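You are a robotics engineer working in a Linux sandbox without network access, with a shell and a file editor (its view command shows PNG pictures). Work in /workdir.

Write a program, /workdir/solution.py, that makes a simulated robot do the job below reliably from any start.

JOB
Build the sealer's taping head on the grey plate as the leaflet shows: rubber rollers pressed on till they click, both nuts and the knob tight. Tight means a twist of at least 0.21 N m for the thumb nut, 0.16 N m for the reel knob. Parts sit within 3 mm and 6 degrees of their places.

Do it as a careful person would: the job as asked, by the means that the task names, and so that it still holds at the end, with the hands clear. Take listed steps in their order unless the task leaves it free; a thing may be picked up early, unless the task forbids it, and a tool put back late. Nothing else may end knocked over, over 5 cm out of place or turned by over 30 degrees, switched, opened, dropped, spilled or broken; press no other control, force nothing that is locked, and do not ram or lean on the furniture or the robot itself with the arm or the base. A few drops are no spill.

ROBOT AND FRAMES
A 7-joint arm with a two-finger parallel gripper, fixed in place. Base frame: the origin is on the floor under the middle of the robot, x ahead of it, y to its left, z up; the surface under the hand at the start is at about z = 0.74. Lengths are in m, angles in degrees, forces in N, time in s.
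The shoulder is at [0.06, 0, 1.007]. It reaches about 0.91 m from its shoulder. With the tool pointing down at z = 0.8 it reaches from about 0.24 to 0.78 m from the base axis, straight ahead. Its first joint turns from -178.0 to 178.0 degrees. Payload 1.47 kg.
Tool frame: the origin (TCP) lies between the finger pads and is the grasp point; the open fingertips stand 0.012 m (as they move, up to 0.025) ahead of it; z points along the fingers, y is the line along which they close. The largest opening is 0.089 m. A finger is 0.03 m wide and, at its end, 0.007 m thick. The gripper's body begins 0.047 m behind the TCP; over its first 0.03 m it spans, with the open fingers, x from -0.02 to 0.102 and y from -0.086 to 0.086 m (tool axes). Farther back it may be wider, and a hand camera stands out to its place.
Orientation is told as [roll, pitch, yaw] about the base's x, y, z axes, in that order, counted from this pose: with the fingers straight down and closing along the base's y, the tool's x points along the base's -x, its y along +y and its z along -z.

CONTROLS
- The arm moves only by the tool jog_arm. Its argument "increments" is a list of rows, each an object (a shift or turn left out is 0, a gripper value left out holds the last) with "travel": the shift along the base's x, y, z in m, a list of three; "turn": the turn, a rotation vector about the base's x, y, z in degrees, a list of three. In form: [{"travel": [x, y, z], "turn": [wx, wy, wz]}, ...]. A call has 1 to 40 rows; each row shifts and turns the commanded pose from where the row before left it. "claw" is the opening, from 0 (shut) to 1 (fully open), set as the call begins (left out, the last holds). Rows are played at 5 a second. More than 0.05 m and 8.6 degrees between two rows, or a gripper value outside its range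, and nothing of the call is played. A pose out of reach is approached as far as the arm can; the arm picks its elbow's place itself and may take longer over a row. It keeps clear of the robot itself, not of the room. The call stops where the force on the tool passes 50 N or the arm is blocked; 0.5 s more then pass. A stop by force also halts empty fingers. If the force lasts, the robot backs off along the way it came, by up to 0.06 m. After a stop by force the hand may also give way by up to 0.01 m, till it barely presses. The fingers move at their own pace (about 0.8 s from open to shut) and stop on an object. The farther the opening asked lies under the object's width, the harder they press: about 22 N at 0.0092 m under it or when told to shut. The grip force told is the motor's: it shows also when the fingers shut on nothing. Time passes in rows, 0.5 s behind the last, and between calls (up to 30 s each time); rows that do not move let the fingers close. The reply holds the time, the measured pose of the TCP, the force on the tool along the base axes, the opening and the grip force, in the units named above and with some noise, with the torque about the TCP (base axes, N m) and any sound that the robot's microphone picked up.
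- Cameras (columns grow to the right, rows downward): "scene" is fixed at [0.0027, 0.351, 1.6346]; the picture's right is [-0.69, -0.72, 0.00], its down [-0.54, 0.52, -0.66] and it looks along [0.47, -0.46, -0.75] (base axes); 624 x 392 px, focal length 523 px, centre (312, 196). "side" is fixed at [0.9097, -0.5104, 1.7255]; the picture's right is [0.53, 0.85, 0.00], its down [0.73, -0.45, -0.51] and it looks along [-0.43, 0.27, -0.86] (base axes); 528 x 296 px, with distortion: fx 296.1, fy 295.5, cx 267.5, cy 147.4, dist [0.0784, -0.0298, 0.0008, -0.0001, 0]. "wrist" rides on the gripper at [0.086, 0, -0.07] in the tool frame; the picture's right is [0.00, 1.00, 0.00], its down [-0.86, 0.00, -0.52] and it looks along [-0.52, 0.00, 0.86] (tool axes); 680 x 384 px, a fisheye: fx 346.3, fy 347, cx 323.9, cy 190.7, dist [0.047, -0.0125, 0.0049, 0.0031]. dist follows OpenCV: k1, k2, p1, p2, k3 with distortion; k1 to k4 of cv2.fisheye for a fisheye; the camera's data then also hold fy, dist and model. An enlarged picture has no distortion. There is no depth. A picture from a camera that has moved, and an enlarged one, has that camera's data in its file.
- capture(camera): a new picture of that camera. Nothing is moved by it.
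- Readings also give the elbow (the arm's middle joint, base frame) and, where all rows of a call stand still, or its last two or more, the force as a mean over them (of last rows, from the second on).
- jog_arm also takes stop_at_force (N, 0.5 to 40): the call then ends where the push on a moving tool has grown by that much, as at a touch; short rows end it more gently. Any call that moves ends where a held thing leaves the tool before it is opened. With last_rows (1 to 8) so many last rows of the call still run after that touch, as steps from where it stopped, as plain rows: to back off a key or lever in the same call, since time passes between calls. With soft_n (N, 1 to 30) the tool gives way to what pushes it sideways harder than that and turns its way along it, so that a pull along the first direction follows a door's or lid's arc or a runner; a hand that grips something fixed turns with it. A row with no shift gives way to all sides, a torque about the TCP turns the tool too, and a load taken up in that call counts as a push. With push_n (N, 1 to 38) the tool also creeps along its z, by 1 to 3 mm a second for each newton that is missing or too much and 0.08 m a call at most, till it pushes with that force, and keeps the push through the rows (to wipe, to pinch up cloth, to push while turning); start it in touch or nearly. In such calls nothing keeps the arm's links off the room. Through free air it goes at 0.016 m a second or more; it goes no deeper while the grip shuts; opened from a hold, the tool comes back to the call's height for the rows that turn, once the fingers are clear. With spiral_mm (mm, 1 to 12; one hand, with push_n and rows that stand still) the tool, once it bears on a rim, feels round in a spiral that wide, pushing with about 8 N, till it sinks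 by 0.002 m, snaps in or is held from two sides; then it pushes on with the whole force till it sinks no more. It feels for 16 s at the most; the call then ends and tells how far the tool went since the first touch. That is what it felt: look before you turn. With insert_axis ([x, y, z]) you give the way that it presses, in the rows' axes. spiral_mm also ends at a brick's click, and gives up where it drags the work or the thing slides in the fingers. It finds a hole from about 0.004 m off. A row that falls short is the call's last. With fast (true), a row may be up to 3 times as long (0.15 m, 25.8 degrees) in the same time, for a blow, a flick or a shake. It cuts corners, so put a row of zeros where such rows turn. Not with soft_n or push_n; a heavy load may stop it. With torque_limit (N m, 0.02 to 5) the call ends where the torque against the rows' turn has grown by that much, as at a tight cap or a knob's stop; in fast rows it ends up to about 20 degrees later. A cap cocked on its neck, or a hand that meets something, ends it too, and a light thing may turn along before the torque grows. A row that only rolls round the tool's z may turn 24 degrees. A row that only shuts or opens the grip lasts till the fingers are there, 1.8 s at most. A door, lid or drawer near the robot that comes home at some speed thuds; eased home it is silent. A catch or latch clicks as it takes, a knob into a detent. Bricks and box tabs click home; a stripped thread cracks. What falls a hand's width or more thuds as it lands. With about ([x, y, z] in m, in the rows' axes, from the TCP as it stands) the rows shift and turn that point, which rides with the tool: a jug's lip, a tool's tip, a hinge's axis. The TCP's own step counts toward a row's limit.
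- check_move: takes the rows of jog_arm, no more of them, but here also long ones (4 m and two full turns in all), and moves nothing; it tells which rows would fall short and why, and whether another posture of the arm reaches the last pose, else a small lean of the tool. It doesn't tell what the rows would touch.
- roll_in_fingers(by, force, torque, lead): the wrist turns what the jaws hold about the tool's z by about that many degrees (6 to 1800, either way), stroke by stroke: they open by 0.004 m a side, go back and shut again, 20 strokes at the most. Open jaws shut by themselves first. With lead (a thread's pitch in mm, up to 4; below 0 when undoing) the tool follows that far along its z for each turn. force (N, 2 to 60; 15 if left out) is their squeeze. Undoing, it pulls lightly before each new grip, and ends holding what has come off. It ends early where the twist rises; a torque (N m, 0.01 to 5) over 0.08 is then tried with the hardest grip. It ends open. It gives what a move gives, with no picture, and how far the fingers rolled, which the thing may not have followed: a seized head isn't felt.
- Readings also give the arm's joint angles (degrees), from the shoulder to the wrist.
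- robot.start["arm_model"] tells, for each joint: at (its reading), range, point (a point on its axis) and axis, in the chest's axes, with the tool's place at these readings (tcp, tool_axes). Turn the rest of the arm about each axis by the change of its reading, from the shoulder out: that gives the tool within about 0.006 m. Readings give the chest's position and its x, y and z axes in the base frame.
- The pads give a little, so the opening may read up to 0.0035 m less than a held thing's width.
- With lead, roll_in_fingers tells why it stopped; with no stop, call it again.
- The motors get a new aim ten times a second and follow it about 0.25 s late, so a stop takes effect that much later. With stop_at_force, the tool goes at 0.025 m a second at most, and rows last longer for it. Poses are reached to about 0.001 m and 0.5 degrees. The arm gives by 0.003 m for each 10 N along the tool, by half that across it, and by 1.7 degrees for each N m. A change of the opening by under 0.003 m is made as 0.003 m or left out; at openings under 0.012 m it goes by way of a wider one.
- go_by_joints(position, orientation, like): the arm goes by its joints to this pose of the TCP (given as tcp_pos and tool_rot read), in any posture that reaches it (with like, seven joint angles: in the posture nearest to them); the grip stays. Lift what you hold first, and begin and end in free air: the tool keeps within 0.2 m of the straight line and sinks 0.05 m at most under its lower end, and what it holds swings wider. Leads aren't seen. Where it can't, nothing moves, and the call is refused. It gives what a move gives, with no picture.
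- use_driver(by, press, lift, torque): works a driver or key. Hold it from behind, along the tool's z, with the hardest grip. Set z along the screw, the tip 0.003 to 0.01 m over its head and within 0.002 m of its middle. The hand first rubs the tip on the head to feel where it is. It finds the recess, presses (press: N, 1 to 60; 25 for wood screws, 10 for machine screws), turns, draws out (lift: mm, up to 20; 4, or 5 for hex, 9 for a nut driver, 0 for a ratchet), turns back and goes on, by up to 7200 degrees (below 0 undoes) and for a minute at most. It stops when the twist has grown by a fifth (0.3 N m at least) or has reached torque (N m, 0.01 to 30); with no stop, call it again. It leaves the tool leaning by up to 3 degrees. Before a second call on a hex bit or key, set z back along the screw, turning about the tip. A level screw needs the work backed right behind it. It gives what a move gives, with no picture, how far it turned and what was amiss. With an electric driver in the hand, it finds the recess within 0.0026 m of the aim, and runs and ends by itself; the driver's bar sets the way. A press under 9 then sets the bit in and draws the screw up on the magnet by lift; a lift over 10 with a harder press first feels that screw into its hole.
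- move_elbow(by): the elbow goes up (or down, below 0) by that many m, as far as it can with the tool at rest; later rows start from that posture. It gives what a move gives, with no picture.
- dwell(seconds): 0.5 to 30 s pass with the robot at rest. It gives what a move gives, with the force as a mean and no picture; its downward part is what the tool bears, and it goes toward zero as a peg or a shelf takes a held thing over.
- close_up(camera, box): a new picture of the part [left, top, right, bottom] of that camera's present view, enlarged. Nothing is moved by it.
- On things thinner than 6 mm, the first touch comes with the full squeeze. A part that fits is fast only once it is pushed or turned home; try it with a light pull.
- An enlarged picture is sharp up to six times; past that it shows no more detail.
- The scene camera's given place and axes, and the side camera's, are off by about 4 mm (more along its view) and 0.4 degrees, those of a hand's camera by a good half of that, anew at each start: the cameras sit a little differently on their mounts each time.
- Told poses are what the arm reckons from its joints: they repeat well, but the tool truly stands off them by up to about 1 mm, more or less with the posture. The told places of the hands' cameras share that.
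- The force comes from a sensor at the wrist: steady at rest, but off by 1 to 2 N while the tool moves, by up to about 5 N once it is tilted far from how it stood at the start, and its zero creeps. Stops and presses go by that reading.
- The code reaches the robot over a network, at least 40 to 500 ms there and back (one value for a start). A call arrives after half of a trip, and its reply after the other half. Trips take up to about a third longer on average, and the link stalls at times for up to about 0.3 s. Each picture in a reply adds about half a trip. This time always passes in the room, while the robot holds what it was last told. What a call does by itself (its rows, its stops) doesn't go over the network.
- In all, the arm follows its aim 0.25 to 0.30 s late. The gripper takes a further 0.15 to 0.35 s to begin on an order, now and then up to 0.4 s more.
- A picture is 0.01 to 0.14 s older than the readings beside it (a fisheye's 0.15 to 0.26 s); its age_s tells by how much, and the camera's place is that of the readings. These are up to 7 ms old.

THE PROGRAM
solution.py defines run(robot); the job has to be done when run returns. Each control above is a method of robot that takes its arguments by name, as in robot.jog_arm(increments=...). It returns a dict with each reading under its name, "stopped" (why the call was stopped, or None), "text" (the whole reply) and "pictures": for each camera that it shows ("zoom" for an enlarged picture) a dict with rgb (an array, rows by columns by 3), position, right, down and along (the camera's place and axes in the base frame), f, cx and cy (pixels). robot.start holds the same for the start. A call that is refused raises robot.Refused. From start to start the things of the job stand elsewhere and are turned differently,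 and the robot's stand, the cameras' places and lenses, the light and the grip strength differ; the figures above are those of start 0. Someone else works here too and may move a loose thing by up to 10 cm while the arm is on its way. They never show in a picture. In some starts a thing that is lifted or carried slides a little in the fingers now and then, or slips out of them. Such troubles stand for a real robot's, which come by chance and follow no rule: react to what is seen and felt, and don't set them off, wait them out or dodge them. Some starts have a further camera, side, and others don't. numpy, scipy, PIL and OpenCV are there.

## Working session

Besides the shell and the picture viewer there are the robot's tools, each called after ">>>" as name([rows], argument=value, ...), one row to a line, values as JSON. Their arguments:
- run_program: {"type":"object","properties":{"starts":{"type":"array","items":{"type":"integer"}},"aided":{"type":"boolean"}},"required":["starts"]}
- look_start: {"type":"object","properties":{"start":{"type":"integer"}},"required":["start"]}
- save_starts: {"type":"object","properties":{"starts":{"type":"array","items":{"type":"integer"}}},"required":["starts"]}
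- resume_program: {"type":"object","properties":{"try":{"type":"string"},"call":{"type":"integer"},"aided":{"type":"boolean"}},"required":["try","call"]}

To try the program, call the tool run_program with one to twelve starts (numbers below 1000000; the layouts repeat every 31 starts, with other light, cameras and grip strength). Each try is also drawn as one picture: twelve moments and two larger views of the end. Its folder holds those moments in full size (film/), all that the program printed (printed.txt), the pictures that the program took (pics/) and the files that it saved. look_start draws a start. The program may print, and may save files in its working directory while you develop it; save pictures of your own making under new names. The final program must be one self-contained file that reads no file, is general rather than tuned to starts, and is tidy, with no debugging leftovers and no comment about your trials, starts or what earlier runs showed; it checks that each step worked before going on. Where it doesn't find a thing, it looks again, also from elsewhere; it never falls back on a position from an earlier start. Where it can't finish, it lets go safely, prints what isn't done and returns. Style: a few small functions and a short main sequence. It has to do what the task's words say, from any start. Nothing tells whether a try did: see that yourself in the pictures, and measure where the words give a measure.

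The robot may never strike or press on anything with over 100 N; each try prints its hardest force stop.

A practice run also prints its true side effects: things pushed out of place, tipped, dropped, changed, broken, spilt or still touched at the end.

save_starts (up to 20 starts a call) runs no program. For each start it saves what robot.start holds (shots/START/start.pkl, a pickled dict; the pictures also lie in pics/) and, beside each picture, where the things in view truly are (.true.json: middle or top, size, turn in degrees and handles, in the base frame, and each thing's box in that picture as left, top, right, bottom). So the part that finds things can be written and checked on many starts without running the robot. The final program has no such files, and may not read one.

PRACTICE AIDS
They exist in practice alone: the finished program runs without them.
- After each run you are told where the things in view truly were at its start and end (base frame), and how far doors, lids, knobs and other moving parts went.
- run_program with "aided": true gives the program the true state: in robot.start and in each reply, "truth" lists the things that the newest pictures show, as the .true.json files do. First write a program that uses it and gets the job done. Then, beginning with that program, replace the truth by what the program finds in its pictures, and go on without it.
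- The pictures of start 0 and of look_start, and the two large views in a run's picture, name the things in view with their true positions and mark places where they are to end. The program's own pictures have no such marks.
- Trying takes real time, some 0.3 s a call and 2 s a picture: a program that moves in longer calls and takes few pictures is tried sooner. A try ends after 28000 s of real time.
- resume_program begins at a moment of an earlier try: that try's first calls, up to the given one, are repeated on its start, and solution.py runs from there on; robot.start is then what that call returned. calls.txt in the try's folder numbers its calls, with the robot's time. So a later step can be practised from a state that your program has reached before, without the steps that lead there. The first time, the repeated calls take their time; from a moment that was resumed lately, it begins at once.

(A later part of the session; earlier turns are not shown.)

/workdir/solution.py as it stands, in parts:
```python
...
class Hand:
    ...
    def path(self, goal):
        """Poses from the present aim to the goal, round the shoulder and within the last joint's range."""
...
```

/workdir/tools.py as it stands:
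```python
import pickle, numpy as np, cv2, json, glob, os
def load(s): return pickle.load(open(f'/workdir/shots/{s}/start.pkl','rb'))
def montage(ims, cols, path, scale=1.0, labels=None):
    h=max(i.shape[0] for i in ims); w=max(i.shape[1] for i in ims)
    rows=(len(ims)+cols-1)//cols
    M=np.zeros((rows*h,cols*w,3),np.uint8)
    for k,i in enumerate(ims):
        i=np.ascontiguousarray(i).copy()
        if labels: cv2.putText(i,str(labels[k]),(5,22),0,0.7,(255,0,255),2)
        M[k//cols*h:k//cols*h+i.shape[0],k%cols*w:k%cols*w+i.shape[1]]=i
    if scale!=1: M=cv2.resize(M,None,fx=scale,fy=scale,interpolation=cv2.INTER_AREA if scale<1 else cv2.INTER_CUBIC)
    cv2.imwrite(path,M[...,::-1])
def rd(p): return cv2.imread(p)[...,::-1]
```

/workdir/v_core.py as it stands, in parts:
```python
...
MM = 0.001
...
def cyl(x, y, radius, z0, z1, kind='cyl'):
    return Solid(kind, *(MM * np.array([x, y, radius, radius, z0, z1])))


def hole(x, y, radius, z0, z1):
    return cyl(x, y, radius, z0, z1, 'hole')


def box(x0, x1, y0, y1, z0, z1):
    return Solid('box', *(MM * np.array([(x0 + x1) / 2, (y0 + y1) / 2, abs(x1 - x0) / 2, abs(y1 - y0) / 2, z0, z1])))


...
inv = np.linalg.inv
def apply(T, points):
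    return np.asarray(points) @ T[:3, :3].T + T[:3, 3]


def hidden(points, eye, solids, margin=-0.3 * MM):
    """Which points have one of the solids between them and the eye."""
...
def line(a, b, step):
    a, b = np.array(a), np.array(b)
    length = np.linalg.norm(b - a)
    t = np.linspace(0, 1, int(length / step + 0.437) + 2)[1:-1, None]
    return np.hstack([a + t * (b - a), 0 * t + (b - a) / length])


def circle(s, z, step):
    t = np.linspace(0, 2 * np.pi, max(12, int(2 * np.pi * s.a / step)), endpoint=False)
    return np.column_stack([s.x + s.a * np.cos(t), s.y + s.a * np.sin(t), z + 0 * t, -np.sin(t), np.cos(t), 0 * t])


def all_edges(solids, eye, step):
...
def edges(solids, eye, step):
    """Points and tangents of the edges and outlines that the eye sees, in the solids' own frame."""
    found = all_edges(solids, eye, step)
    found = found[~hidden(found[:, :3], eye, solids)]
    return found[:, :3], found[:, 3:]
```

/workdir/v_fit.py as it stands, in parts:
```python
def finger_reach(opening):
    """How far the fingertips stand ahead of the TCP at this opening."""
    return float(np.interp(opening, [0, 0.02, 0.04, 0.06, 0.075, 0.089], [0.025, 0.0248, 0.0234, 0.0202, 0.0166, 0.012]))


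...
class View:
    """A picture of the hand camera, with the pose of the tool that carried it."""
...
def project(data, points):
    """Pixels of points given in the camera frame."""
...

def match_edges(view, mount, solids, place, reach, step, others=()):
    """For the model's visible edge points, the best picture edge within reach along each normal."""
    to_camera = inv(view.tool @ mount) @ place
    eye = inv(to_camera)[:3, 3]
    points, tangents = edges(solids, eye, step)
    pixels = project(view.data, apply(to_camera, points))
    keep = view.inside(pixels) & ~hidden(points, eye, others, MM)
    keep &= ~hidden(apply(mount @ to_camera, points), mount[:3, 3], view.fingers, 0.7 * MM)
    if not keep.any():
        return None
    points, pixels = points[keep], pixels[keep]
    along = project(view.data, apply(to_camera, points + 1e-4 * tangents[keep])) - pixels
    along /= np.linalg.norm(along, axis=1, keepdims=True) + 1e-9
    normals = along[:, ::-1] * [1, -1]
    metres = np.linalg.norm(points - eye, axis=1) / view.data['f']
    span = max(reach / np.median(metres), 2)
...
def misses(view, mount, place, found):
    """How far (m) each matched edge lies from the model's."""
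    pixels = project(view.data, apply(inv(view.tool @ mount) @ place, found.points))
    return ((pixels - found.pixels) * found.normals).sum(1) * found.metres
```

View /workdir/tmp/a.png

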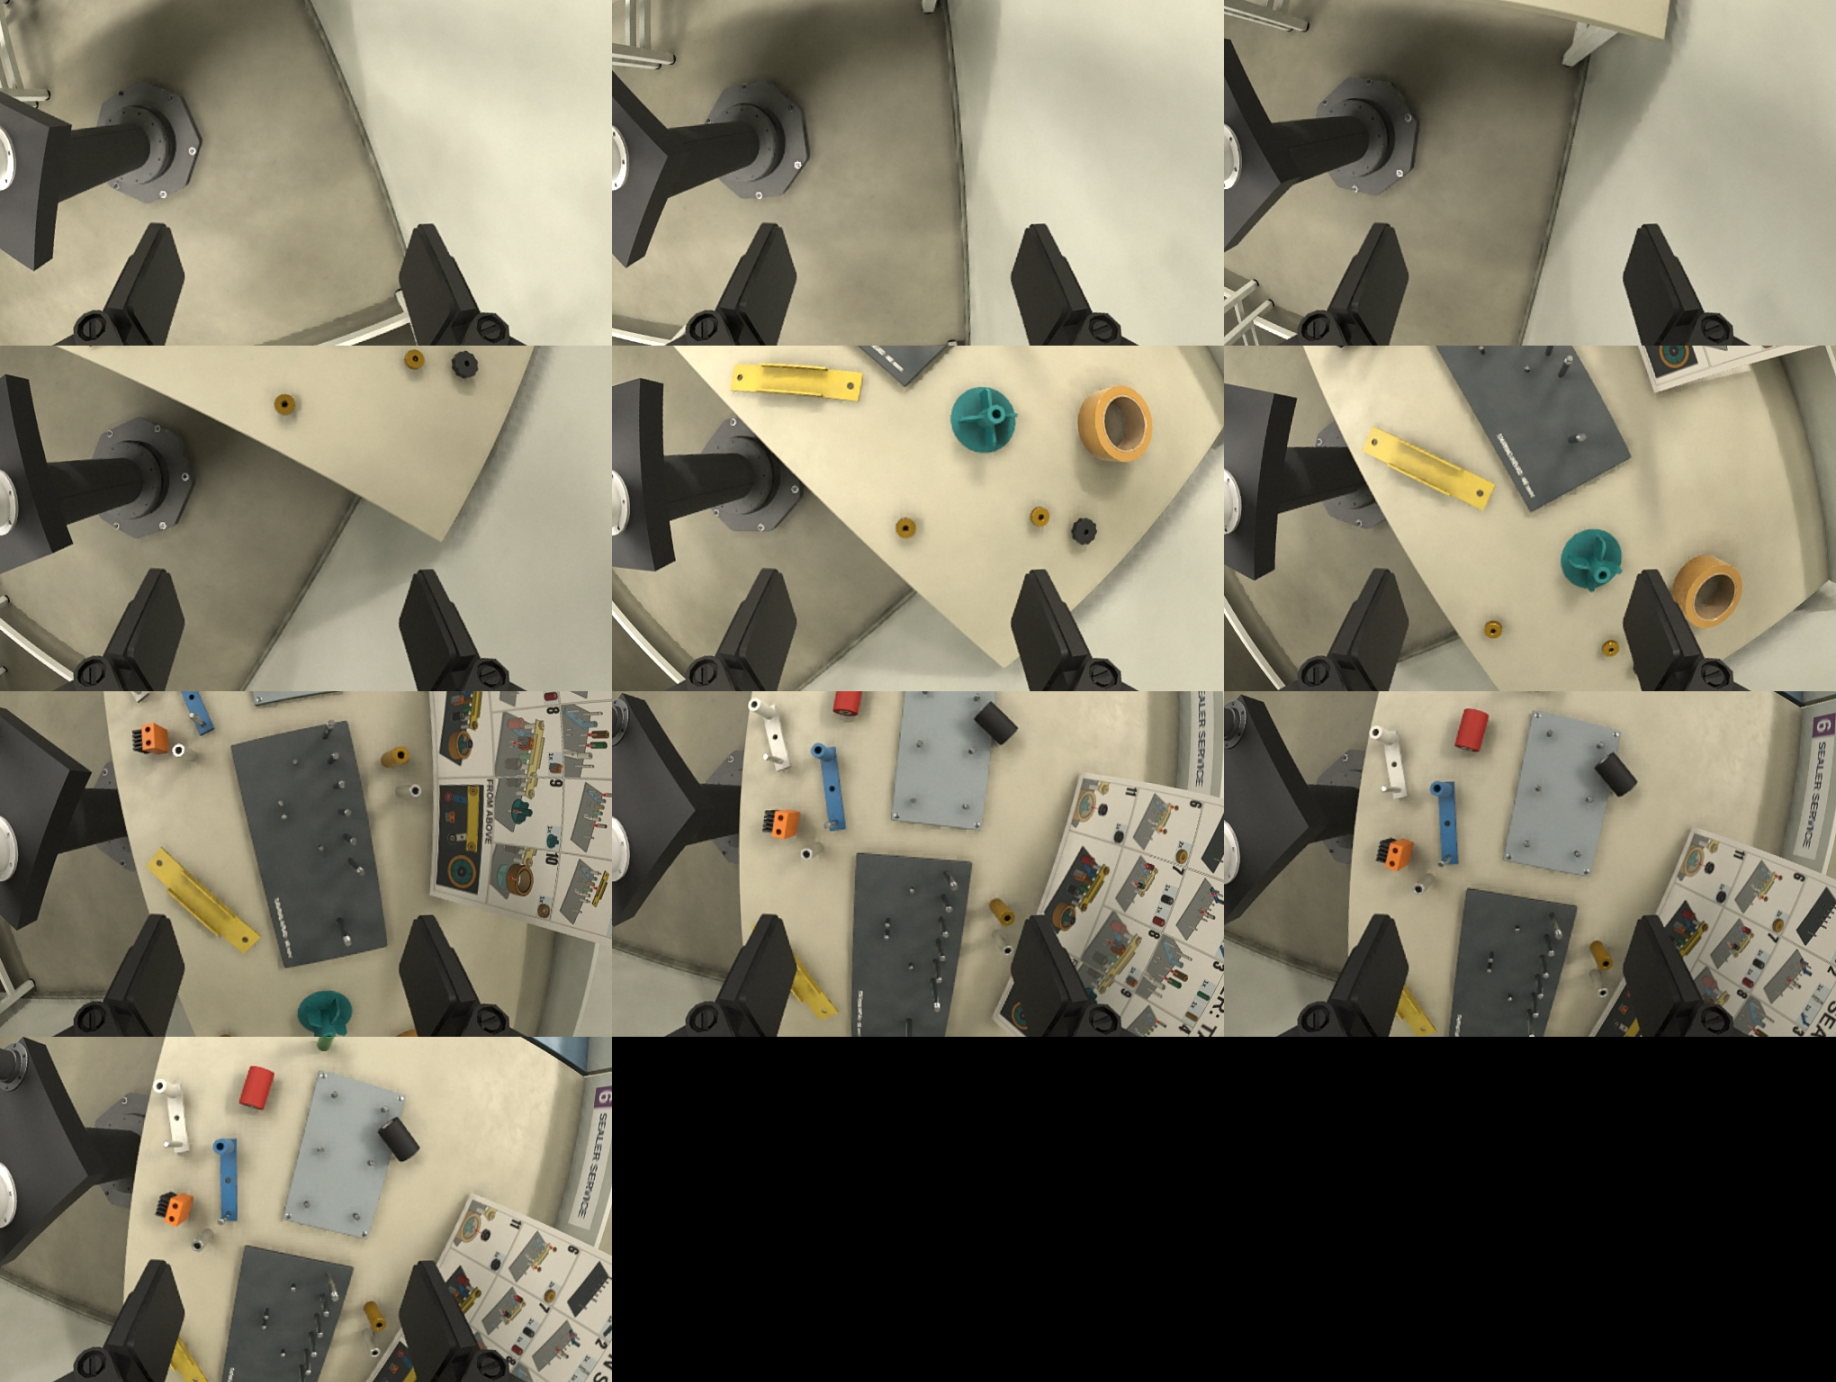

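```bash
cd /workdir && python3 -c "
from tools import *
import pprint
s=load(0); pprint.pprint(s['arm_model'],width=200)
for k in list(range(20))+[31,40,50]:
    s=load(k); T=json.load(open(f'shots/{k}/pics/000_scene.true.json'))['things']
    P=[t for t in T if 'head plate' in t['name']][0]
    b=[np.degrees(np.arctan2(t['centre'][1],t['centre'][0]-.06)) for t in T]
    print(k,s['chest position'],s['tcp_pos'],s['tool_rot'],P['centre'],P['yaw'],round(np.degrees(np.arctan2(P['centre'][1],P['centre'][0]-.06))),round(min(b)),round(max(b)),len(T), np.round(s['pictures']['scene']['position'],2))
"; sed -n 1,12p runs/010_start5/calls.txt
```

```text
{'at': [-52.65, -9.27, -1.23, 112.02, -0.17, 77.28, 126.2],
 'axis': [[0.0, 0.0, 1.0], [0.7949, 0.6067, 0.0], [-0.0978, 0.1281, 0.9869], [0.8076, 0.5898, 0.0035], [0.5758, -0.7872, -0.2207], [0.8072, 0.5903, 0.0005], [0.0001, 0.0006, -1.0]],
 'point': [[0.06, 0.0, 0.0], [0.06, 0.0, 0.0], [0.0313, 0.0375, 0.2892], [0.0619, -0.0043, 0.2976], [0.269, -0.2879, 0.2976], [0.269, -0.2879, 0.2976], [0.3139, -0.3492, 0.2006]],
 'range': [[-175.0, 175.0], [-116.0, 118.0], [-175.0, 175.0], [-3.0, 181.0], [-175.0, 175.0], [-95.0, 178.0], [-175.0, 175.0]],
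 'slides': [False, False, False, False, False, False, False],
 'tcp': [0.3139, -0.3491, 0.0508],
 'tool_axes': [[-1.0, 0.0004, -0.0001], [0.0004, 1.0, 0.0006], [0.0001, 0.0006, -1.0]]}
0 [-0.0, -0.0001, 1.007] [0.3138, -0.3493, 1.0579] [0.0, 0.0, 0.0] [0.472, -0.201, 0.784] -84.0 -26 -60 30 16 [0.   0.35 1.63]
1 [0.0, -0.0, 1.0071] [0.4467, 0.1215, 1.0356] [0.0, 0.0, 0.0] [0.475, 0.295, 0.784] -49.0 35 -3 90 16 [-0.34  0.36  1.56]
2 [-0.0001, -0.0, 1.0069] [0.3914, -0.0148, 1.076] [0.0, 0.2, -0.1] [0.535, -0.02, 0.784] -90.0 -2 -45 49 16 [0.15 0.67 1.64]
3 [0.0001, 0.0001, 1.007] [0.1601, -0.3403, 1.0044] [0.1, 0.0, -0.1] [0.488, -0.238, 0.784] -94.0 -29 -63 37 16 [0.03 0.68 1.95]
4 [-0.0001, 0.0001, 1.0071] [0.3965, -0.2389, 1.0461] [0.0, 0.0, 0.0] [0.493, -0.208, 0.784] -94.0 -26 -63 35 16 [0.02 0.45 1.59]
5 [-0.0001, 0.0, 1.007] [0.3845, 0.1215, 1.087] [0.0, 0.0, 0.1] [0.555, 0.32, 0.784] -44.0 33 -4 77 16 [-0.41  0.86  1.65]
6 [-0.0001, 0.0002, 1.0071] [0.3992, -0.1874, 1.0445] [0.0, 0.0, -0.1] [0.431, -0.21, 0.784] -91.0 -30 -65 53 16 [ 0.99 -0.49  1.72]
7 [0.0001, 0.0002, 1.007] [0.4001, 0.3534, 1.0845] [0.0, 0.0, 0.0] [0.445, 0.256, 0.784] -44.0 34 -9 87 16 [-0.38  0.5   1.52]
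8 [-0.0002, -0.0001, 1.007] [0.1354, 0.3534, 1.0465] [0.0, 0.0, 0.0] [0.533, 0.352, 0.784] -61.0 37 2 86 16 [-0.22  0.86  1.51]
9 [0.0001, -0.0001, 1.0071] [0.4188, 0.0273, 1.0815] [0.2, 0.0, 0.1] [0.542, 0.196, 0.784] -48.0 22 -12 80 16 [-0.03  0.7   1.59]
10 [-0.0001, -0.0001, 1.007] [0.3742, 0.1153, 1.0487] [0.0, 0.0, 0.0] [0.43, -0.347, 0.784] -90.0 -43 -67 20 16 [ 0.13 -0.78  1.7 ]
11 [0.0001, -0.0, 1.0071] [0.378, -0.1025, 1.0747] [0.0, 0.0, -0.1] [0.538, -0.127, 0.784] -85.0 -15 -57 48 16 [0.1  0.68 1.43]
12 [0.0001, -0.0002, 1.0071] [0.3716, -0.3343, 1.0327] [0.0, 0.0, -0.1] [0.467, -0.247, 0.784] -86.0 -31 -59 32 16 [0.24 0.36 1.66]
13 [-0.0, 0.0001, 1.007] [0.2495, -0.346, 1.0201] [0.1, -0.1, -0.1] [0.433, -0.095, 0.784] -88.0 -14 -65 46 16 [0.04 0.51 1.66]
14 [-0.0, -0.0, 1.0072] [0.3898, -0.0423, 1.074] [-0.1, -0.1, 0.4] [0.553, 0.245, 0.784] -43.0 26 -12 80 16 [-0.26  0.66  1.47]
15 [0.0002, 0.0, 1.0069] [0.3818, 0.0617, 1.0817] [0.0, 0.0, 0.0] [0.539, 0.161, 0.784] 133.0 19 -12 76 16 [-0.48  0.68  1.81]
16 [-0.0001, -0.0001, 1.0072] [0.3866, 0.0964, 1.0779] [-0.1, 0.1, 0.3] [0.56, 0.229, 0.784] -46.0 25 -15 83 16 [-0.54  0.67  1.61]
17 [0.0, -0.0001, 1.0071] [0.3941, 0.0998, 1.0995] [0.0, 0.1, 0.0] [0.493, -0.201, 0.784] -88.0 -25 -65 34 16 [-0.11  0.56  1.45]
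18 [0.0001, -0.0001, 1.0072] [0.3088, 0.32, 1.0619] [0.0, 0.0, 0.0] [0.595, 0.212, 0.784] -45.0 22 -13 72 16 [-0.87  0.53  1.84]
19 [0.0, -0.0001, 1.007] [0.3665, 0.0707, 1.1065] [0.0, 0.0, 0.0] [0.524, 0.209, 0.784] 144.0 24 -9 89 16 [-0.34  0.48  1.53]
31 [0.0001, -0.0002, 1.0069] [0.2405, -0.4026, 1.004] [0.0, 0.0, 0.0] [0.472, -0.201, 0.784] -84.0 -26 -60 30 16 [0.12 0.6  1.42]
40 [-0.0001, 0.0, 1.0071] [0.3775, 0.3784, 1.1083] [0.0, 0.0, -0.1] [0.542, 0.195, 0.784] -48.0 22 -12 80 16 [0.85 0.64 1.73]
50 [0.0001, 0.0001, 1.007] [0.4372, -0.1258, 1.0409] [0.0, 0.0, 0.0] [0.524, 0.209, 0.784] 144.0 24 -9 89 16 [-0.43  0.31  2.  ]
1 5.4 s jog_arm
2 5.5 s capture
3 7.5 s jog_arm
4 7.6 s capture
5 9.5 s jog_arm
6 9.6 s capture
7 11.5 s jog_arm
8 11.6 s capture
9 13.6 s jog_arm
10 13.7 s capture
11 15.6 s jog_arm
12 15.7 s capture
```

```bash
cd /workdir
cat > v_parts.py <<'E'


# ---------------------------------------------------------------- the parts (sizes in mm)

def tube(radius, height, bore=4.5):
    return [cyl(0, 0, radius, 0, height), hole(0, 0, bore, 0, height)]


def swing_arm(length):
    return tube(9, 56) + [box(-11, length + 11, -11, 11, 0, 7.5), hole(length / 2, 0, 4, 0, 7.5),
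                          cyl(length, 0, 3.92, 7.5, 59.4)]


DECK = 10
ROW = [(-147.7 + 34 * k, 45) for k in range(6)]
SPINDLE = (105.3, 15)
SHAPES = {
    'plate': [box(-165, 165, -80, 80, 0, DECK), cyl(*SPINDLE, 4.95, DECK, 75), cyl(*SPINDLE, 3.92, 75, 85.5)]
    + [cyl(*at, 3.92, DECK, 67.25 if 0 < k < 5 else 86.7) for k, at in enumerate(ROW)]
    + [cyl(*at, 2.92, DECK, 25) for at in ((-120.9, -0.4), (-4.2, 8.8))]
    + [cyl(x, -30, 2.92, DECK, 35) for x in (-72.7, -54.7)],
    'long arm': swing_arm(92),
    'short arm': swing_arm(74),
    'knurled roller': tube(11, 55, 4.7),
    'guide roller': tube(9.5, 55),
    'spacer': tube(8, 58),
    'cover': [box(-99, 99, -20, 20, 0, 5), box(-50, 50, 17, 20, 5, 16), box(-50, 50, -20, -17, 5, 16),
              hole(-85, 0, 4.75, 0, 5), hole(85, 0, 4.75, 0, 5)],
    'nut': tube(14, 15),
    'red roller': tube(17, 49.4) + [hole(0, 0, 8.6, 0, 49.4)],
    'black roller': tube(17, 49.4) + [hole(0, 0, 8.6, 0, 49.4)],
    'brush': [box(-17, 17, -9, 9, 0, 48), box(-13, 13, -25, -9, 4, 45), hole(-9, 0, 3.85, 0, 48), hole(9, 0, 3.85, 0, 48)],
    'hub': tube(11, 64, 5.5) + [cyl(0, 0, 46, 0, 3), box(-37, 37, -2, 2, 3, 44.5), box(-2, 2, -37, 37, 3, 44.5)],
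    'tape': tube(54, 48, 38),
    'knob': tube(20, 20, 4.35),
}
E
cat >> v_fit.py <<'E'


def nudged(T, change):
    """A pose shifted (mm) and turned (degrees) in its own frame."""
    return T @ pose(change[:3] * MM, change[3:])


def fit(views, mount, solids, place, spread, reaches, others=(), mount_spread=None):
    """Bring a model onto the edges in the views; spread is how far (mm, degrees) each freedom may be off.

    Returns its pose, the camera mount, and the share of its visible edges that the pictures bear out.
    """
    spread = np.array([*spread, *(mount_spread or [])], float)
    x, share = np.zeros(len(spread)), 0

    def unpack(x):
        return nudged(place, x[:6]), nudged(mount, x[6:]) if mount_spread else mount

    def residuals(x, pairs):
        return np.concatenate([misses(view, *unpack(x)[::-1], found) for view, found in pairs]) / MM

    for reach in reaches:
        pairs = [(view, match_edges(view, unpack(x)[1], solids, unpack(x)[0], reach * MM, others)) for view in views]
        pairs = [pair for pair in pairs if pair[1]]
        if not pairs:
            return place, mount, 0
        error, strength = residuals(x, pairs), np.concatenate([found.weights for _, found in pairs])
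        slope = np.transpose([residuals(x + 0.01 * unit, pairs) - error for unit in np.eye(len(x))]) / 0.01
        step = 0 * x
        for _ in range(8):
            weight = strength / (1 + ((error + slope @ step) / (reach / 3)) ** 2) ** 2
            step = -np.linalg.solve(slope.T @ (slope * weight[:, None]) + np.diag(spread ** -2),
                                    slope.T @ (weight * error) + x / spread ** 2)
        x = x + step
        share = np.mean((strength > 0.2) & (abs(error + slope @ step) < reaches[-1] / 2))
    return *unpack(x), share
E
python3 - <<'E'
s=open('/workdir/v_fit.py').read()
s=s.replace('''def match_edges(view, mount, solids, place, reach, step, others=()):''','''def match_edges(view, mount, solids, place, reach, others=()):''')
s=s.replace('''    points, tangents = edges(solids, eye, step)
    pixels = project(view.data, apply(to_camera, points))
    keep = view.inside(pixels) & ~hidden(points, eye, others, MM)
''','''    points, tangents = edges(solids, eye, 1.5 * MM)
    pixels = project(view.data, apply(to_camera, points))
    keep = view.inside(pixels)
    for other in others:
        to_other = inv(other.pose) @ place
        keep &= ~hidden(apply(to_other, points), apply(to_other, eye), SHAPES[other.kind], MM)
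''')
open('/workdir/v_fit.py','w').write(s)
E
cat > m_arm.py <<'E'


# ---------------------------------------------------------------- the arm

WIDEST = 0.089
DOWN = pose(turn=(0, 180, 0))


def rotation_of(T):
    return Rotation.from_matrix(T[:3, :3]).as_rotvec(degrees=True)


def frame(axes, origin):
    T = pose(origin)
    T[:3, :3] = Rotation.from_matrix(np.transpose(axes)).as_matrix()
    return T


def raised(T, height):
    return pose((0, 0, height)) @ T


def camera_pose(picture):
    return frame([picture[k] for k in ('right', 'down', 'along')], picture['position'])


class Arm:
    """Kinematics, for the posture with the elbow up and in the upright plane through the wrist."""

    def __init__(self, start):
        model, chest = start['arm_model'], frame(start['chest axes'], start['chest position'])
        self.points, self.axes = apply(chest, model['point']), np.array(model['axis']) @ chest[:3, :3].T
        self.at, self.limits = np.array(model['at']), np.array(model['range'])
        self.tool, self.shoulder = chest @ frame(model['tool_axes'], model['tcp']), self.points[0]

    def forward(self, joints):
        """The tool's pose and its Jacobian."""
        T, points, axes = np.eye(4), [], []
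        for turn, point, axis in zip(Rotation.from_rotvec(self.axes * (joints - self.at)[:, None], degrees=True).as_matrix(),
                                     self.points, self.axes):
            points.append(apply(T, point))
            axes.append(T[:3, :3] @ axis)
            T[:3, 3] += T[:3, :3] @ (point - turn @ point)
            T[:3, :3] = T[:3, :3] @ turn
        T = T @ self.tool
        return T, np.hstack([np.cross(axes, T[:3, 3] - points), axes]).T

    def bearing(self, point):
        return np.degrees(np.arctan2(point[1] - self.shoulder[1], point[0] - self.shoulder[0]))

    def solve(self, goal):
        """Joint angles for a tool pose, or None if it is not within comfortable reach."""
        bearing = self.bearing(apply(goal, (0, 0, -0.25)))
        spin = bearing - np.degrees(np.arctan2(-goal[0, 1], goal[1, 1])) + 180
        joints, used = np.array([bearing, 25, 0, 80, 0, 55, spin], float), [0, 1, 3, 4, 5, 6]
        for _ in range(15):
            T, jacobian = self.forward(joints)
            error = np.append(goal[:3, 3] - T[:3, 3], np.radians(rotation_of(goal @ inv(T))))
            if abs(error).max() < 1e-3:
                joints[6] = (joints[6] + 180) % 360 - 180
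                inside = ((joints > self.limits[:, 0] + 15) & (joints < self.limits[:, 1] - 15)).all()
                return joints if inside and joints[3] > 35 and joints[5] > 10 and abs(joints[4]) < 100 else None
            step = np.degrees(np.linalg.lstsq(jacobian[:, used], error, rcond=1e-3)[0])
            joints[used] += step / max(1, abs(step).max() / 25)
        return None


class Hand:
    """The gripper and the hand camera, commanded by absolute poses."""

    def __init__(self, robot):
        self.robot, self.reading, self.arm = robot, robot.start, Arm(robot.start)
        self.lens = robot.start['pictures']['wrist']
        self.told_mount = self.mount = inv(self.pose) @ camera_pose(self.lens)
        self.aim = self.pose

    @property
    def pose(self):
        turn = Rotation.from_euler('xyz', self.reading['tool_rot'], degrees=True)
        return pose(self.reading['tcp_pos'], turn.as_rotvec(degrees=True)) @ DOWN

    @property
    def opening(self):
        return self.reading['gripper_width']

    def do(self, control, aim=None, **arguments):
        """Call a control; returns why it stopped early, or None."""
        self.reading = getattr(self.robot, control)(**arguments)
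        self.aim = self.pose if aim is None or self.reading['stopped'] else aim
        return self.reading['stopped']

    def move(self, goal, stride=0.03, **options):
        """Go in a straight line."""
        shift, turn = goal[:3, 3] - self.aim[:3, 3], rotation_of(goal @ inv(self.aim))
        count = min(int(max(np.linalg.norm(shift) / stride, np.linalg.norm(turn) / 7)) + 1, 39)
        rows = [{'travel': (shift / count).tolist(), 'turn': (turn / count).tolist()}] * count + [{}]
        return self.do('jog_arm', goal, increments=rows, **options)

    def fly(self, goal):
        """Go by the joints, through free air."""
        angles = Rotation.from_matrix((goal @ DOWN)[:3, :3]).as_euler('xyz', degrees=True)
        return self.do('go_by_joints', goal, position=goal[:3, 3].tolist(), orientation=angles.tolist(),
                       like=self.arm.solve(goal).tolist())

    def grip(self, opening):
        self.do('jog_arm', self.aim, increments=[{}] * 6, claw=float(np.clip(opening / WIDEST, 0, 1)))

    def view(self, picture):
        return View(picture, camera_pose(picture) @ inv(self.told_mount), self.opening)

    def look(self):
        return self.view(self.robot.capture(camera='wrist')['pictures']['wrist'])

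    def look_closely(self, points):
        """An enlarged picture of the part of the view that holds the points."""
        pixels = project(self.lens, apply(inv(self.pose @ self.mount), points))
        size = np.array(self.lens['rgb'].shape[1::-1])
        half = np.clip(np.ptp(pixels, axis=0).max() / 2 + 25, 70, size.min() / 2)
        middle = np.clip((pixels.min(0) + pixels.max(0)) / 2, half, size - half)
        region = [int(edge) for edge in (*(middle - half), *(middle + half))]
        return self.view(self.robot.close_up(camera='wrist', box=region)['pictures']['zoom'])
E
cat > build.sh <<'E'
#!/bin/bash
cd /workdir; cat v_core.py v_parts.py v_fit.py m_arm.py "$@" > solution.py; python3 -c "import ast;ast.parse(open('solution.py').read())"
E
chmod +x build.sh; ./build.sh; python3 - <<'E'
import sys,time; sys.path.insert(0,'/workdir')
from solution import *
from tools import load
np.set_printoptions(precision=1,suppress=True)
s=load(0); A=Arm(s)
t=time.time()
for r in (.25,.3,.4,.5,.6,.7,.75,.78):
  for z in (.78,.95):
    print(r,z,A.solve(pose((r,0,z),(0,0,100))@DOWN))
print(time.time()-t)
for r,tilt in ((.85,20),(.85,30),(.94,40),(.94,50),(.94,60)):
  for z in (.77,.85,.95):
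    print(r,tilt,z,A.solve(pose((r,0,z),(0,-tilt,0))@pose(turn=(0,0,180))@DOWN))
E
```

```text
0.25 0.78 None
0.25 0.95 [  0.  -62.9   0.  164.1   0.   78.9  80. ]
0.3 0.78 None
0.3 0.95 [  0.  -48.5   0.  158.4   0.   70.1  80. ]
0.4 0.78 [  0.   -1.5   0.  155.6   0.   25.9  80. ]
0.4 0.95 [  0.  -24.4   0.  143.5   0.   60.9  80. ]
0.5 0.78 [  0.   13.6   0.  135.1   0.   31.2  80. ]
0.5 0.95 [  0.   -4.5   0.  124.9   0.   59.6  80. ]
0.6 0.78 [  0.   28.3   0.  112.    0.   39.7  80. ]
0.6 0.95 [  0.   14.1   0.  102.1   0.   63.8  80. ]
0.7 0.78 [ 0.  45.5  0.  82.3  0.  52.3 80. ]
0.7 0.95 [ 0.  35.6  0.  70.2  0.  74.3 80. ]
0.75 0.78 [ 0.  57.5  0.  60.7  0.  61.8 80. ]
0.75 0.95 [ 0.  53.8  0.  39.2  0.  86.9 80. ]
0.78 0.78 [ 0.  70.6  0.  36.8  0.  72.7 80. ]
0.78 0.95 None
0.020966768264770508
0.85 20 0.77 [ 0.  69.7  0.  46.8  0.  43.5  0. ]
0.85 20 0.85 [ 0.  62.7  0.  46.4  0.  50.9  0. ]
0.85 20 0.95 None
0.85 30 0.77 [ 0.  62.3  0.  66.   0.  21.8  0. ]
0.85 30 0.85 [ 0.  53.9  0.  67.4  0.  28.7  0. ]
0.85 30 0.95 [ 0.  47.6  0.  61.6  0.  40.7  0. ]
0.94 40 0.77 None
0.94 40 0.85 None
0.94 40 0.95 None
0.94 50 0.77 None
0.94 50 0.85 [ 0.  77.6  0.  36.3  0.  16.1  0. ]
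0.94 50 0.95 [ 0.  67.7  0.  38.2  0.  24.1  0. ]
0.94 60 0.77 None
0.94 60 0.85 None
0.94 60 0.95 None
```

```bash
cd /workdir && python3 - <<'E'
import sys,time,json; sys.path.insert(0,'/workdir')
src=open('solution.py').read().replace("return joints if inside and joints[3] > 35 and joints[5] > 10 and abs(joints[4]) < 100 else None","return joints")
exec(src)
from tools import load
np.set_printoptions(precision=1,suppress=True)
s=load(0); A=Arm(s)
for r in (.25,.28,.3,.35):
  for tilt in (0,-15):
    print(r,tilt,A.solve(pose((r,0,.78),(0,-tilt,0))@pose(turn=(0,0,180))@DOWN))
for r in (.88,.91,.94,.96):
  for tilt in (30,40,50,60,70):
    print(r,tilt,[A.solve(pose((r,0,z),(0,-tilt,0))@pose(turn=(0,0,180))@DOWN) for z in (.775,.87)])
R=[]
for k in range(20):
    T=json.load(open(f'shots/{k}/pics/000_scene.true.json'))['things']
    for t in T:
        r=np.hypot(t['centre'][0]-.06,t['centre'][1])
        if r>.74 or r<.27: R.append((round(r,3),k,t['name']))
print(sorted(R))
E
```

```text
0.25 0 [  0.  -38.1   0.  184.7   0.   33.4   0. ]
0.25 -15 [  0.  -20.5   0.  171.5   0.   44.    0. ]
0.28 0 [  0.  -27.    0.  178.8   0.   28.2   0. ]
0.28 -15 [  0.  -13.8   0.  165.8   0.   43.    0. ]
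0.3 0 [  0.  -21.3   0.  174.9   0.   26.4   0. ]
0.3 -15 [  0.   -9.8   0.  161.9   0.   42.9   0. ]
0.35 0 [  0.  -10.3   0.  165.4   0.   24.9   0. ]
0.35 -15 [  0.   -1.    0.  152.2   0.   43.8   0. ]
0.88 30 [array([ 0. , 71.2,  0. , 48.2,  0. , 30.5,  0. ]), array([ 0. , 61.9,  0. , 49.6,  0. , 38.5,  0. ])]
0.88 40 [array([ 0. , 66.8,  0. , 62.9,  0. , 10.3,  0. ]), array([ 0. , 56. ,  0. , 66.3,  0. , 17.7,  0. ])]
0.88 50 [array([ 0. , 67.4,  0. , 69.3,  0.1, -6.6, -0. ]), array([ 0. , 55. ,  0. , 75.1, -0. , -0.1,  0. ])]
0.88 60 [array([  0. ,  71. ,   0. ,  70.5,   0. , -21.5,  -0. ]), array([  0. ,  57.4,   0. ,  78.8,   0. , -16.1,  -0. ])]
0.88 70 [array([  0. ,  77.6,   0. ,  66.3,   0. , -33.9,  -0. ]), array([  0. ,  62.1,   0. ,  78.3,   0. , -30.4,  -0. ])]
0.91 30 [None, None]
0.91 40 [array([ 0. , 77.7,  0. , 42.2,  0. , 20.2,  0. ]), array([ 0. , 65.8,  0. , 48.3,  0. , 25.9,  0. ])]
0.91 50 [array([ 0. , 75.4,  0. , 53.5,  0. ,  1.1, -0. ]), array([ 0. , 62.4,  0. , 61.3, -0. ,  6.3,  0. ])]
0.91 60 [array([  0. ,  78.3,   0. ,  55.8,   0. , -14. ,  -0. ]), array([  0. ,  63.9,   0. ,  66.1,   0. , -10.1,  -0. ])]
0.91 70 [array([  0. ,  85.5,   0. ,  50. ,   0. , -25.5,  -0. ]), array([  0. ,  68.3,   0. ,  65.9,   0. , -24.2,  -0. ])]
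0.94 30 [None, None]
0.94 40 [None, None]
0.94 50 [None, array([ 0. , 74.8,  0. , 38.2,  0. , 17. ,  0. ])]
0.94 60 [None, array([ 0. , 73.3,  0. , 48.3, -0. , -1.6,  0. ])]
0.94 70 [None, array([  0. ,  77.9,   0. ,  47.3,   0. , -15.2,  -0. ])]
0.96 30 [None, None]
0.96 40 [None, None]
0.96 50 [None, None]
0.96 60 [None, None]
0.96 70 [None, None]
[(np.float64(0.221), 6, 'wiping brush'), (np.float64(0.221), 13, 'rubber roller'), (np.float64(0.239), 11, 'knurled roller'), (np.float64(0.25), 10, 'short swing arm'), (np.float64(0.253), 6, 'long swing arm'), (np.float64(0.254), 17, 'wiping brush'), (np.float64(0.258), 10, 'spacer tube'), (np.float64(0.267), 3, 'short swing arm'), (np.float64(0.268), 10, 'cover plate'), (np.float64(0.269), 12, 'short swing arm'), (np.float64(0.741), 7, 'spacer tube'), (np.float64(0.741), 16, 'reel knob'), (np.float64(0.743), 6, 'parcel tape roll'), (np.float64(0.746), 0, 'parcel tape roll'), (np.float64(0.749), 4, 'reel knob'), (np.float64(0.753), 5, 'thumb nut'), (np.float64(0.754), 11, 'parcel tape roll'), (np.float64(0.757), 14, 'long swing arm'), (np.float64(0.759), 9, 'reel hub'), (np.float64(0.764), 1, 'reel hub'), (np.float64(0.766), 8, 'rubber roller'), (np.float64(0.77), 2, 'parcel tape roll'), (np.float64(0.776), 1, 'thumb nut'), (np.float64(0.778), 3, 'thumb nut'), (np.float64(0.779), 13, 'parcel tape roll'), (np.float64(0.782), 12, 'parcel tape roll'), (np.float64(0.784), 14, 'reel knob'), (np.float64(0.785), 7, 'parcel tape roll'), (np.float64(0.785), 18, 'reel knob'), (np.float64(0.786), 8, 'rubber roller'), (np.float64(0.793), 14, 'thumb nut'), (np.float64(0.805), 0, 'thumb nut'), (np.float64(0.807), 4, 'parcel tape roll'), (np.float64(0.809), 8, 'parcel tape roll'), (np.float64(0.818), 15, 'thumb nut'), (np.float64(0.823), 16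, 'parcel tape roll'), (np.float64(0.823), 18, 'parcel tape roll'), (np.float64(0.824), 10, 'parcel tape roll'), (np.float64(0.827), 9, 'thumb nut'), (np.float64(0.831), 5, 'reel knob'), (np.float64(0.84), 3, 'parcel tape roll'), (np.float64(0.844), 8, 'long swing arm'), (np.float64(0.852), 12, 'thumb nut'), (np.float64(0.856), 17, 'parcel tape roll'), (np.float64(0.867), 19, 'thumb nut'), (np.float64(0.871), 15, 'parcel tape roll'), (np.float64(0.871), 19, 'parcel tape roll'), (np.float64(0.876), 5, 'parcel tape roll')]
```

```bash
cd /workdir && python3 - <<'E'
s=open('m_arm.py').read()
s=s.replace('''                inside = ((joints > self.limits[:, 0] + 15) & (joints < self.limits[:, 1] - 15)).all()
                return joints if inside and joints[3] > 35 and joints[5] > 10 and abs(joints[4]) < 100 else None
''','''                return joints if ((joints > self.low) & (joints < self.high)).all() else None
''').replace('''        self.at, self.limits = np.array(model['at']), np.array(model['range'])
''','''        self.at, (low, high) = np.array(model['at']), np.transpose(model['range'])
        self.low, self.high = low + [15, 15, 0, 33, 85, 50, 15], high - [15, 15, 0, 5, 85, 15, 15]
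''')
open('m_arm.py','w').write(s)
E
cat > t_e1.py <<'E'

import pickle
np.set_printoptions(precision=2,suppress=True,linewidth=200)
LOG=open('log.txt','w',buffering=1)
def log(*a): print(*a,file=LOG)
class Thing:
    def __init__(s,kind,p): s.kind,s.pose=kind,p
NAMES={'taping head plate':'plate','long swing arm':'long arm','short swing arm':'short arm','knurled roller':'knurled roller','guide roller':'guide roller','spacer tube':'spacer','wiping brush':'brush','cover plate':'cover','reel hub':'hub','parcel tape roll':'tape','rubber roller':'red roller','thumb nut':'nut','reel knob':'knob'}
def from_truth(truth):
    out=[]
    for t in (truth['things'] if isinstance(truth,dict) else truth):
        k=NAMES[t['name']]; P=pose((*t['centre'][:2],t['foot_top_z'][0]),(0,0,t['yaw']))
        P=P@pose({'long arm':(-.046,0,0),'short arm':(-.037,0,0),'brush':(0,.008,0)}.get(k,(0,0,0)))
        out.append(Thing(k,P))
    return out
def vec(T): return np.r_[T[:3,3]/MM,rotation_of(T)]
def rep(h,tag):
    r=h.reading; log('   ',tag,'|',r['stopped'],'| F',r['force'],'T',r['torque'],'w',r['gripper_width'],r['grip_force'],'z',r['tcp_pos'][2],'err',vec(inv(h.aim)@h.pose),'|',[l for l in r['text'].split('\n') if l.split(':')[0] not in ('clock','tcp_pos','tool_rot','force','torque','gripper_width','grip_force','joint angles','elbow','chest position','chest axes')])
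def draw(v,mount,things,name):
    im=v.data['rgb'].copy()
    for t in things:
        tc=inv(v.tool@mount)@t.pose
        p,_=edges(SHAPES[t.kind],inv(tc)[:3,3],.0015); p=p[~hidden(apply(mount@tc,p),mount[:3,3],v.fingers,.0007)]
        for u in project(v.data,apply(tc,p)):
            if v.inside(u): cv2.circle(im,(int(u[0]*8),int(u[1]*8)),7,(255,0,255),-1,cv2.LINE_AA,3)
    cv2.imwrite(name,im[...,::-1])
def calibrate(h,plate):
    views=[]
    b=h.arm.bearing(plate.pose[:3,3])
    for tw in (-135,-45,45,135):
        g=pose((*apply(plate.pose,(-.03,0,0))[:2],.90),(0,0,b+180+tw))@DOWN
        h.fly(g); rep(h,'fly'); h.move(g); rep(h,'still'); views.append(h.look())
    P,M,sh=fit(views,h.mount,SHAPES['plate'],plate.pose,(5,5,1,.05,.05,2),(8,5,3,2,1.5,1,1),mount_spread=(3,3,3,.3,.3,.3))
    log('calib',vec(P),vec(inv(h.mount)@M),sh); h.mount=M; plate.pose=P
    pickle.dump([(v.data,v.tool) for v in views],open('calib.pkl','wb'))
GR={'long arm':(56,22,18),'short arm':(56,22,18),'knurled roller':(55,22,22),'guide roller':(55,22,19),'spacer':(58,22,16),'cover':(16,14,40),'nut':(15,13,28),'hub':(64,17,22),'knob':(20,17,40),'brush':(48,22,34),'red roller':(49.4,25,34)}
def pick(h,t,G,w):
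    hov=raised(t.pose@G,.07)
    h.fly(raised(hov,.1)); h.move(hov,claw=(w*MM+.016)/WIDEST); rep(h,'hover')
    v=h.look_closely(apply(t.pose,all_edges(SHAPES[t.kind],np.array([0,0,1.]),.005)[:,:3]))
    P,_,sh=fit([v],h.mount,SHAPES[t.kind],t.pose,(5,5,.3,.1,.1,3 if t.kind in('cover','brush','hub') or 'arm' in t.kind else .01),(4,3,2,1,.7))
    log(t.kind,'seen',vec(inv(t.pose)@P),sh); t.pose=P; draw(v,h.mount,[t],f'seen_{t.kind}.jpg')
    h.move(raised(P@G,.04)); h.move(P@G,stop_at_force=8); rep(h,'down'); h.grip(0); rep(h,'grip')
    held=inv(h.pose)@P
    h.move(raised(h.aim,.17)); rep(h,'lift'); return held
def put(h,t,held,plate,seat,pintop,done):
    T=plate.pose@seat; up=pintop*MM-seat[2,3]
    h.fly(raised(T@inv(held),.17)); h.move(raised(T@inv(held),up+.015)); rep(h,'over')
    v=h.look_closely(np.vstack([apply(h.pose@held,all_edges(SHAPES[t.kind],np.array([0,0,1.]),.005)[:,:3]),T[:3,3]]))
    rnd=not(t.kind in('cover','brush','hub') or 'arm' in t.kind)
    P,_,sh=fit([v],h.mount,SHAPES[t.kind],v.tool@held,(2,2,2,2,2,.01 if rnd else 2),(3,2,1,.7,.5))
    log(t.kind,'in hand',vec(inv(v.tool@held)@P),sh); held=inv(v.tool)@P; t.pose=P
    Q,_,sh=fit([v],h.mount,SHAPES['plate'],plate.pose,(1,1,.1,.01,.01,.1),(2,1,.7),done+[t])
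    log('plate',vec(inv(plate.pose)@Q),sh); draw(v,h.mount,[t,Thing('plate',Q)],f'over_{t.kind}.jpg')
    T=Q@seat
    h.move(raised(T@inv(held),up+.004)); rep(h,'aim')
    h.move(raised(T@inv(held),-.003),stop_at_force=6); rep(h,'insert'); log('   left',vec(inv(T)@h.pose@held))
    if (h.pose@held)[2,3]-T[2,3]>.003 and t.kind!='nut':
        h.do('jog_arm',increments=[{}]*5,push_n=10,spiral_mm=4); rep(h,'spiral'); log('   left',vec(inv(T)@h.pose@held))
    if t.kind=='nut':
        for k in range(3):
            h.do('roll_in_fingers',by=1800,force=20,torque=.3,lead=1.25); rep(h,'roll'); log('   left',vec(inv(T)@h.pose@held))
    t.pose=T; done.append(t)
def run(robot):
    h=Hand(robot); things=from_truth(robot.start['truth']); log([t.kind for t in things])
    get=lambda k:[t for t in things if t.kind==k and t not in done][0]
    done=[]; plate=get('plate'); calibrate(h,plate)
    def S(xy,z,yaw=0): return pose(np.r_[xy,z]*MM,(0,0,yaw))
    for kind,seat,top,cy in [('long arm',S(ROW[1],DECK,-99),68.4,90),('short arm',S(ROW[4],DECK,-78),68.4,90),('knurled roller',S(ROW[2],DECK),68.4,0),('guide roller',S(ROW[3],DECK),68.4,0),('spacer',S(ROW[0],DECK),88,0),('spacer',S(ROW[5],DECK),88,0),('cover',S((-62.7,45),DECK+58),88,0),('nut',S(ROW[0],DECK+63),88,0)]:
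        t=get(kind) if kind!='nut' else min([t for t in things if t.kind=='nut'],key=lambda t:np.hypot(*t.pose[:2,3]))
        H,d,w=GR[kind]
        for fl in (0,180):
            G=pose((0,0,(H-d)*MM+finger_reach(w*MM)),(0,0,cy+fl))@DOWN
            if h.arm.solve(t.pose@G) is not None and h.arm.solve(plate.pose@seat@G) is not None: break
        held=pick(h,t,G,w); put(h,t,held,plate,seat,top,done)
        h.grip((w+12)*MM); rep(h,'open'); h.move(raised(h.aim,.15))
        log('   truth',[x for x in h.robot.capture(camera='wrist')['truth'] if NAMES[x['name']]==kind])
E
./build.sh t_e1.py
```

```text
(no output)
```

>>> run_program(starts=[0], aided=true)

```text
start 0: the program ran to its end; ended at 292 s after 138 calls; force stops 0; side effects: none; picture: runs/011_start0/film.png
truly, at the start (base frame, m): taping head plate middle [0.472, -0.201, 0.784], turned -84.0 degrees; long swing arm middle [0.645, 0.169, 0.77], turned 117.0 degrees; short swing arm middle [0.327, 0.064, 0.77], turned 162.0 degrees; knurled roller middle [0.387, -0.001, 0.767], turned 75.0 degrees; guide roller middle [0.673, 0.007, 0.767], turned 72.0 degrees; spacer tube middle [0.429, 0.073, 0.769], turned 41.0 degrees; spacer tube middle [0.652, -0.111, 0.769], turned 155.0 degrees; wiping brush middle [0.614, -0.204, 0.764], turned 73.0 degrees; cover plate middle [0.3, -0.297, 0.748], turned 98.0 degrees; reel hub middle [0.542, -0.453, 0.772], turned -61.0 degrees; parcel tape roll middle [0.43, -0.648, 0.764], turned -97.0 degrees; rubber roller middle [0.526, 0.266, 0.757], turned 131.0 degrees; rubber roller middle [0.322, -0.116, 0.757], turned -54.0 degrees; thumb nut middle [0.691, -0.5, 0.747], turned -18.0 degrees; thumb nut middle [0.357, -0.486, 0.747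], turned -112.0 degrees; reel knob middle [0.416, -0.533, 0.75], turned 74.0 degrees
truly, at the end (base frame, m): taping head plate middle [0.471, -0.201, 0.784], turned -84.0 degrees; long swing arm middle [0.458, -0.081, 0.782], turned 177.0 degrees; short swing arm middle [0.479, -0.197, 0.782], turned -162.0 degrees; knurled roller middle [0.507, -0.118, 0.779], turned -85.0 degrees; guide roller middle [0.511, -0.151, 0.779], turned -78.0 degrees; spacer tube middle [0.5, -0.05, 0.781], turned -86.0 degrees; spacer tube middle [0.517, -0.219, 0.781], turned -85.0 degrees; wiping brush middle [0.622, -0.211, 0.764], turned 68.0 degrees; cover plate middle [0.568, -0.072, 0.754], turned -61.0 degrees; reel hub middle [0.542, -0.453, 0.772], turned -61.0 degrees; parcel tape roll middle [0.43, -0.648, 0.764], turned -97.0 degrees; rubber roller middle [0.526, 0.266, 0.757], turned 131.0 degrees; rubber roller middle [0.322, -0.116, 0.757], turned -54.0 degrees; thumb nut middle [0.691, -0.5, 0.747], turned -18.0 degrees; thumb nut middle [0.704, -0.146, 0.754], turned -168.0 degrees; reel knob middle [0.416, -0.533, 0.75], turned 74.0 degrees
```

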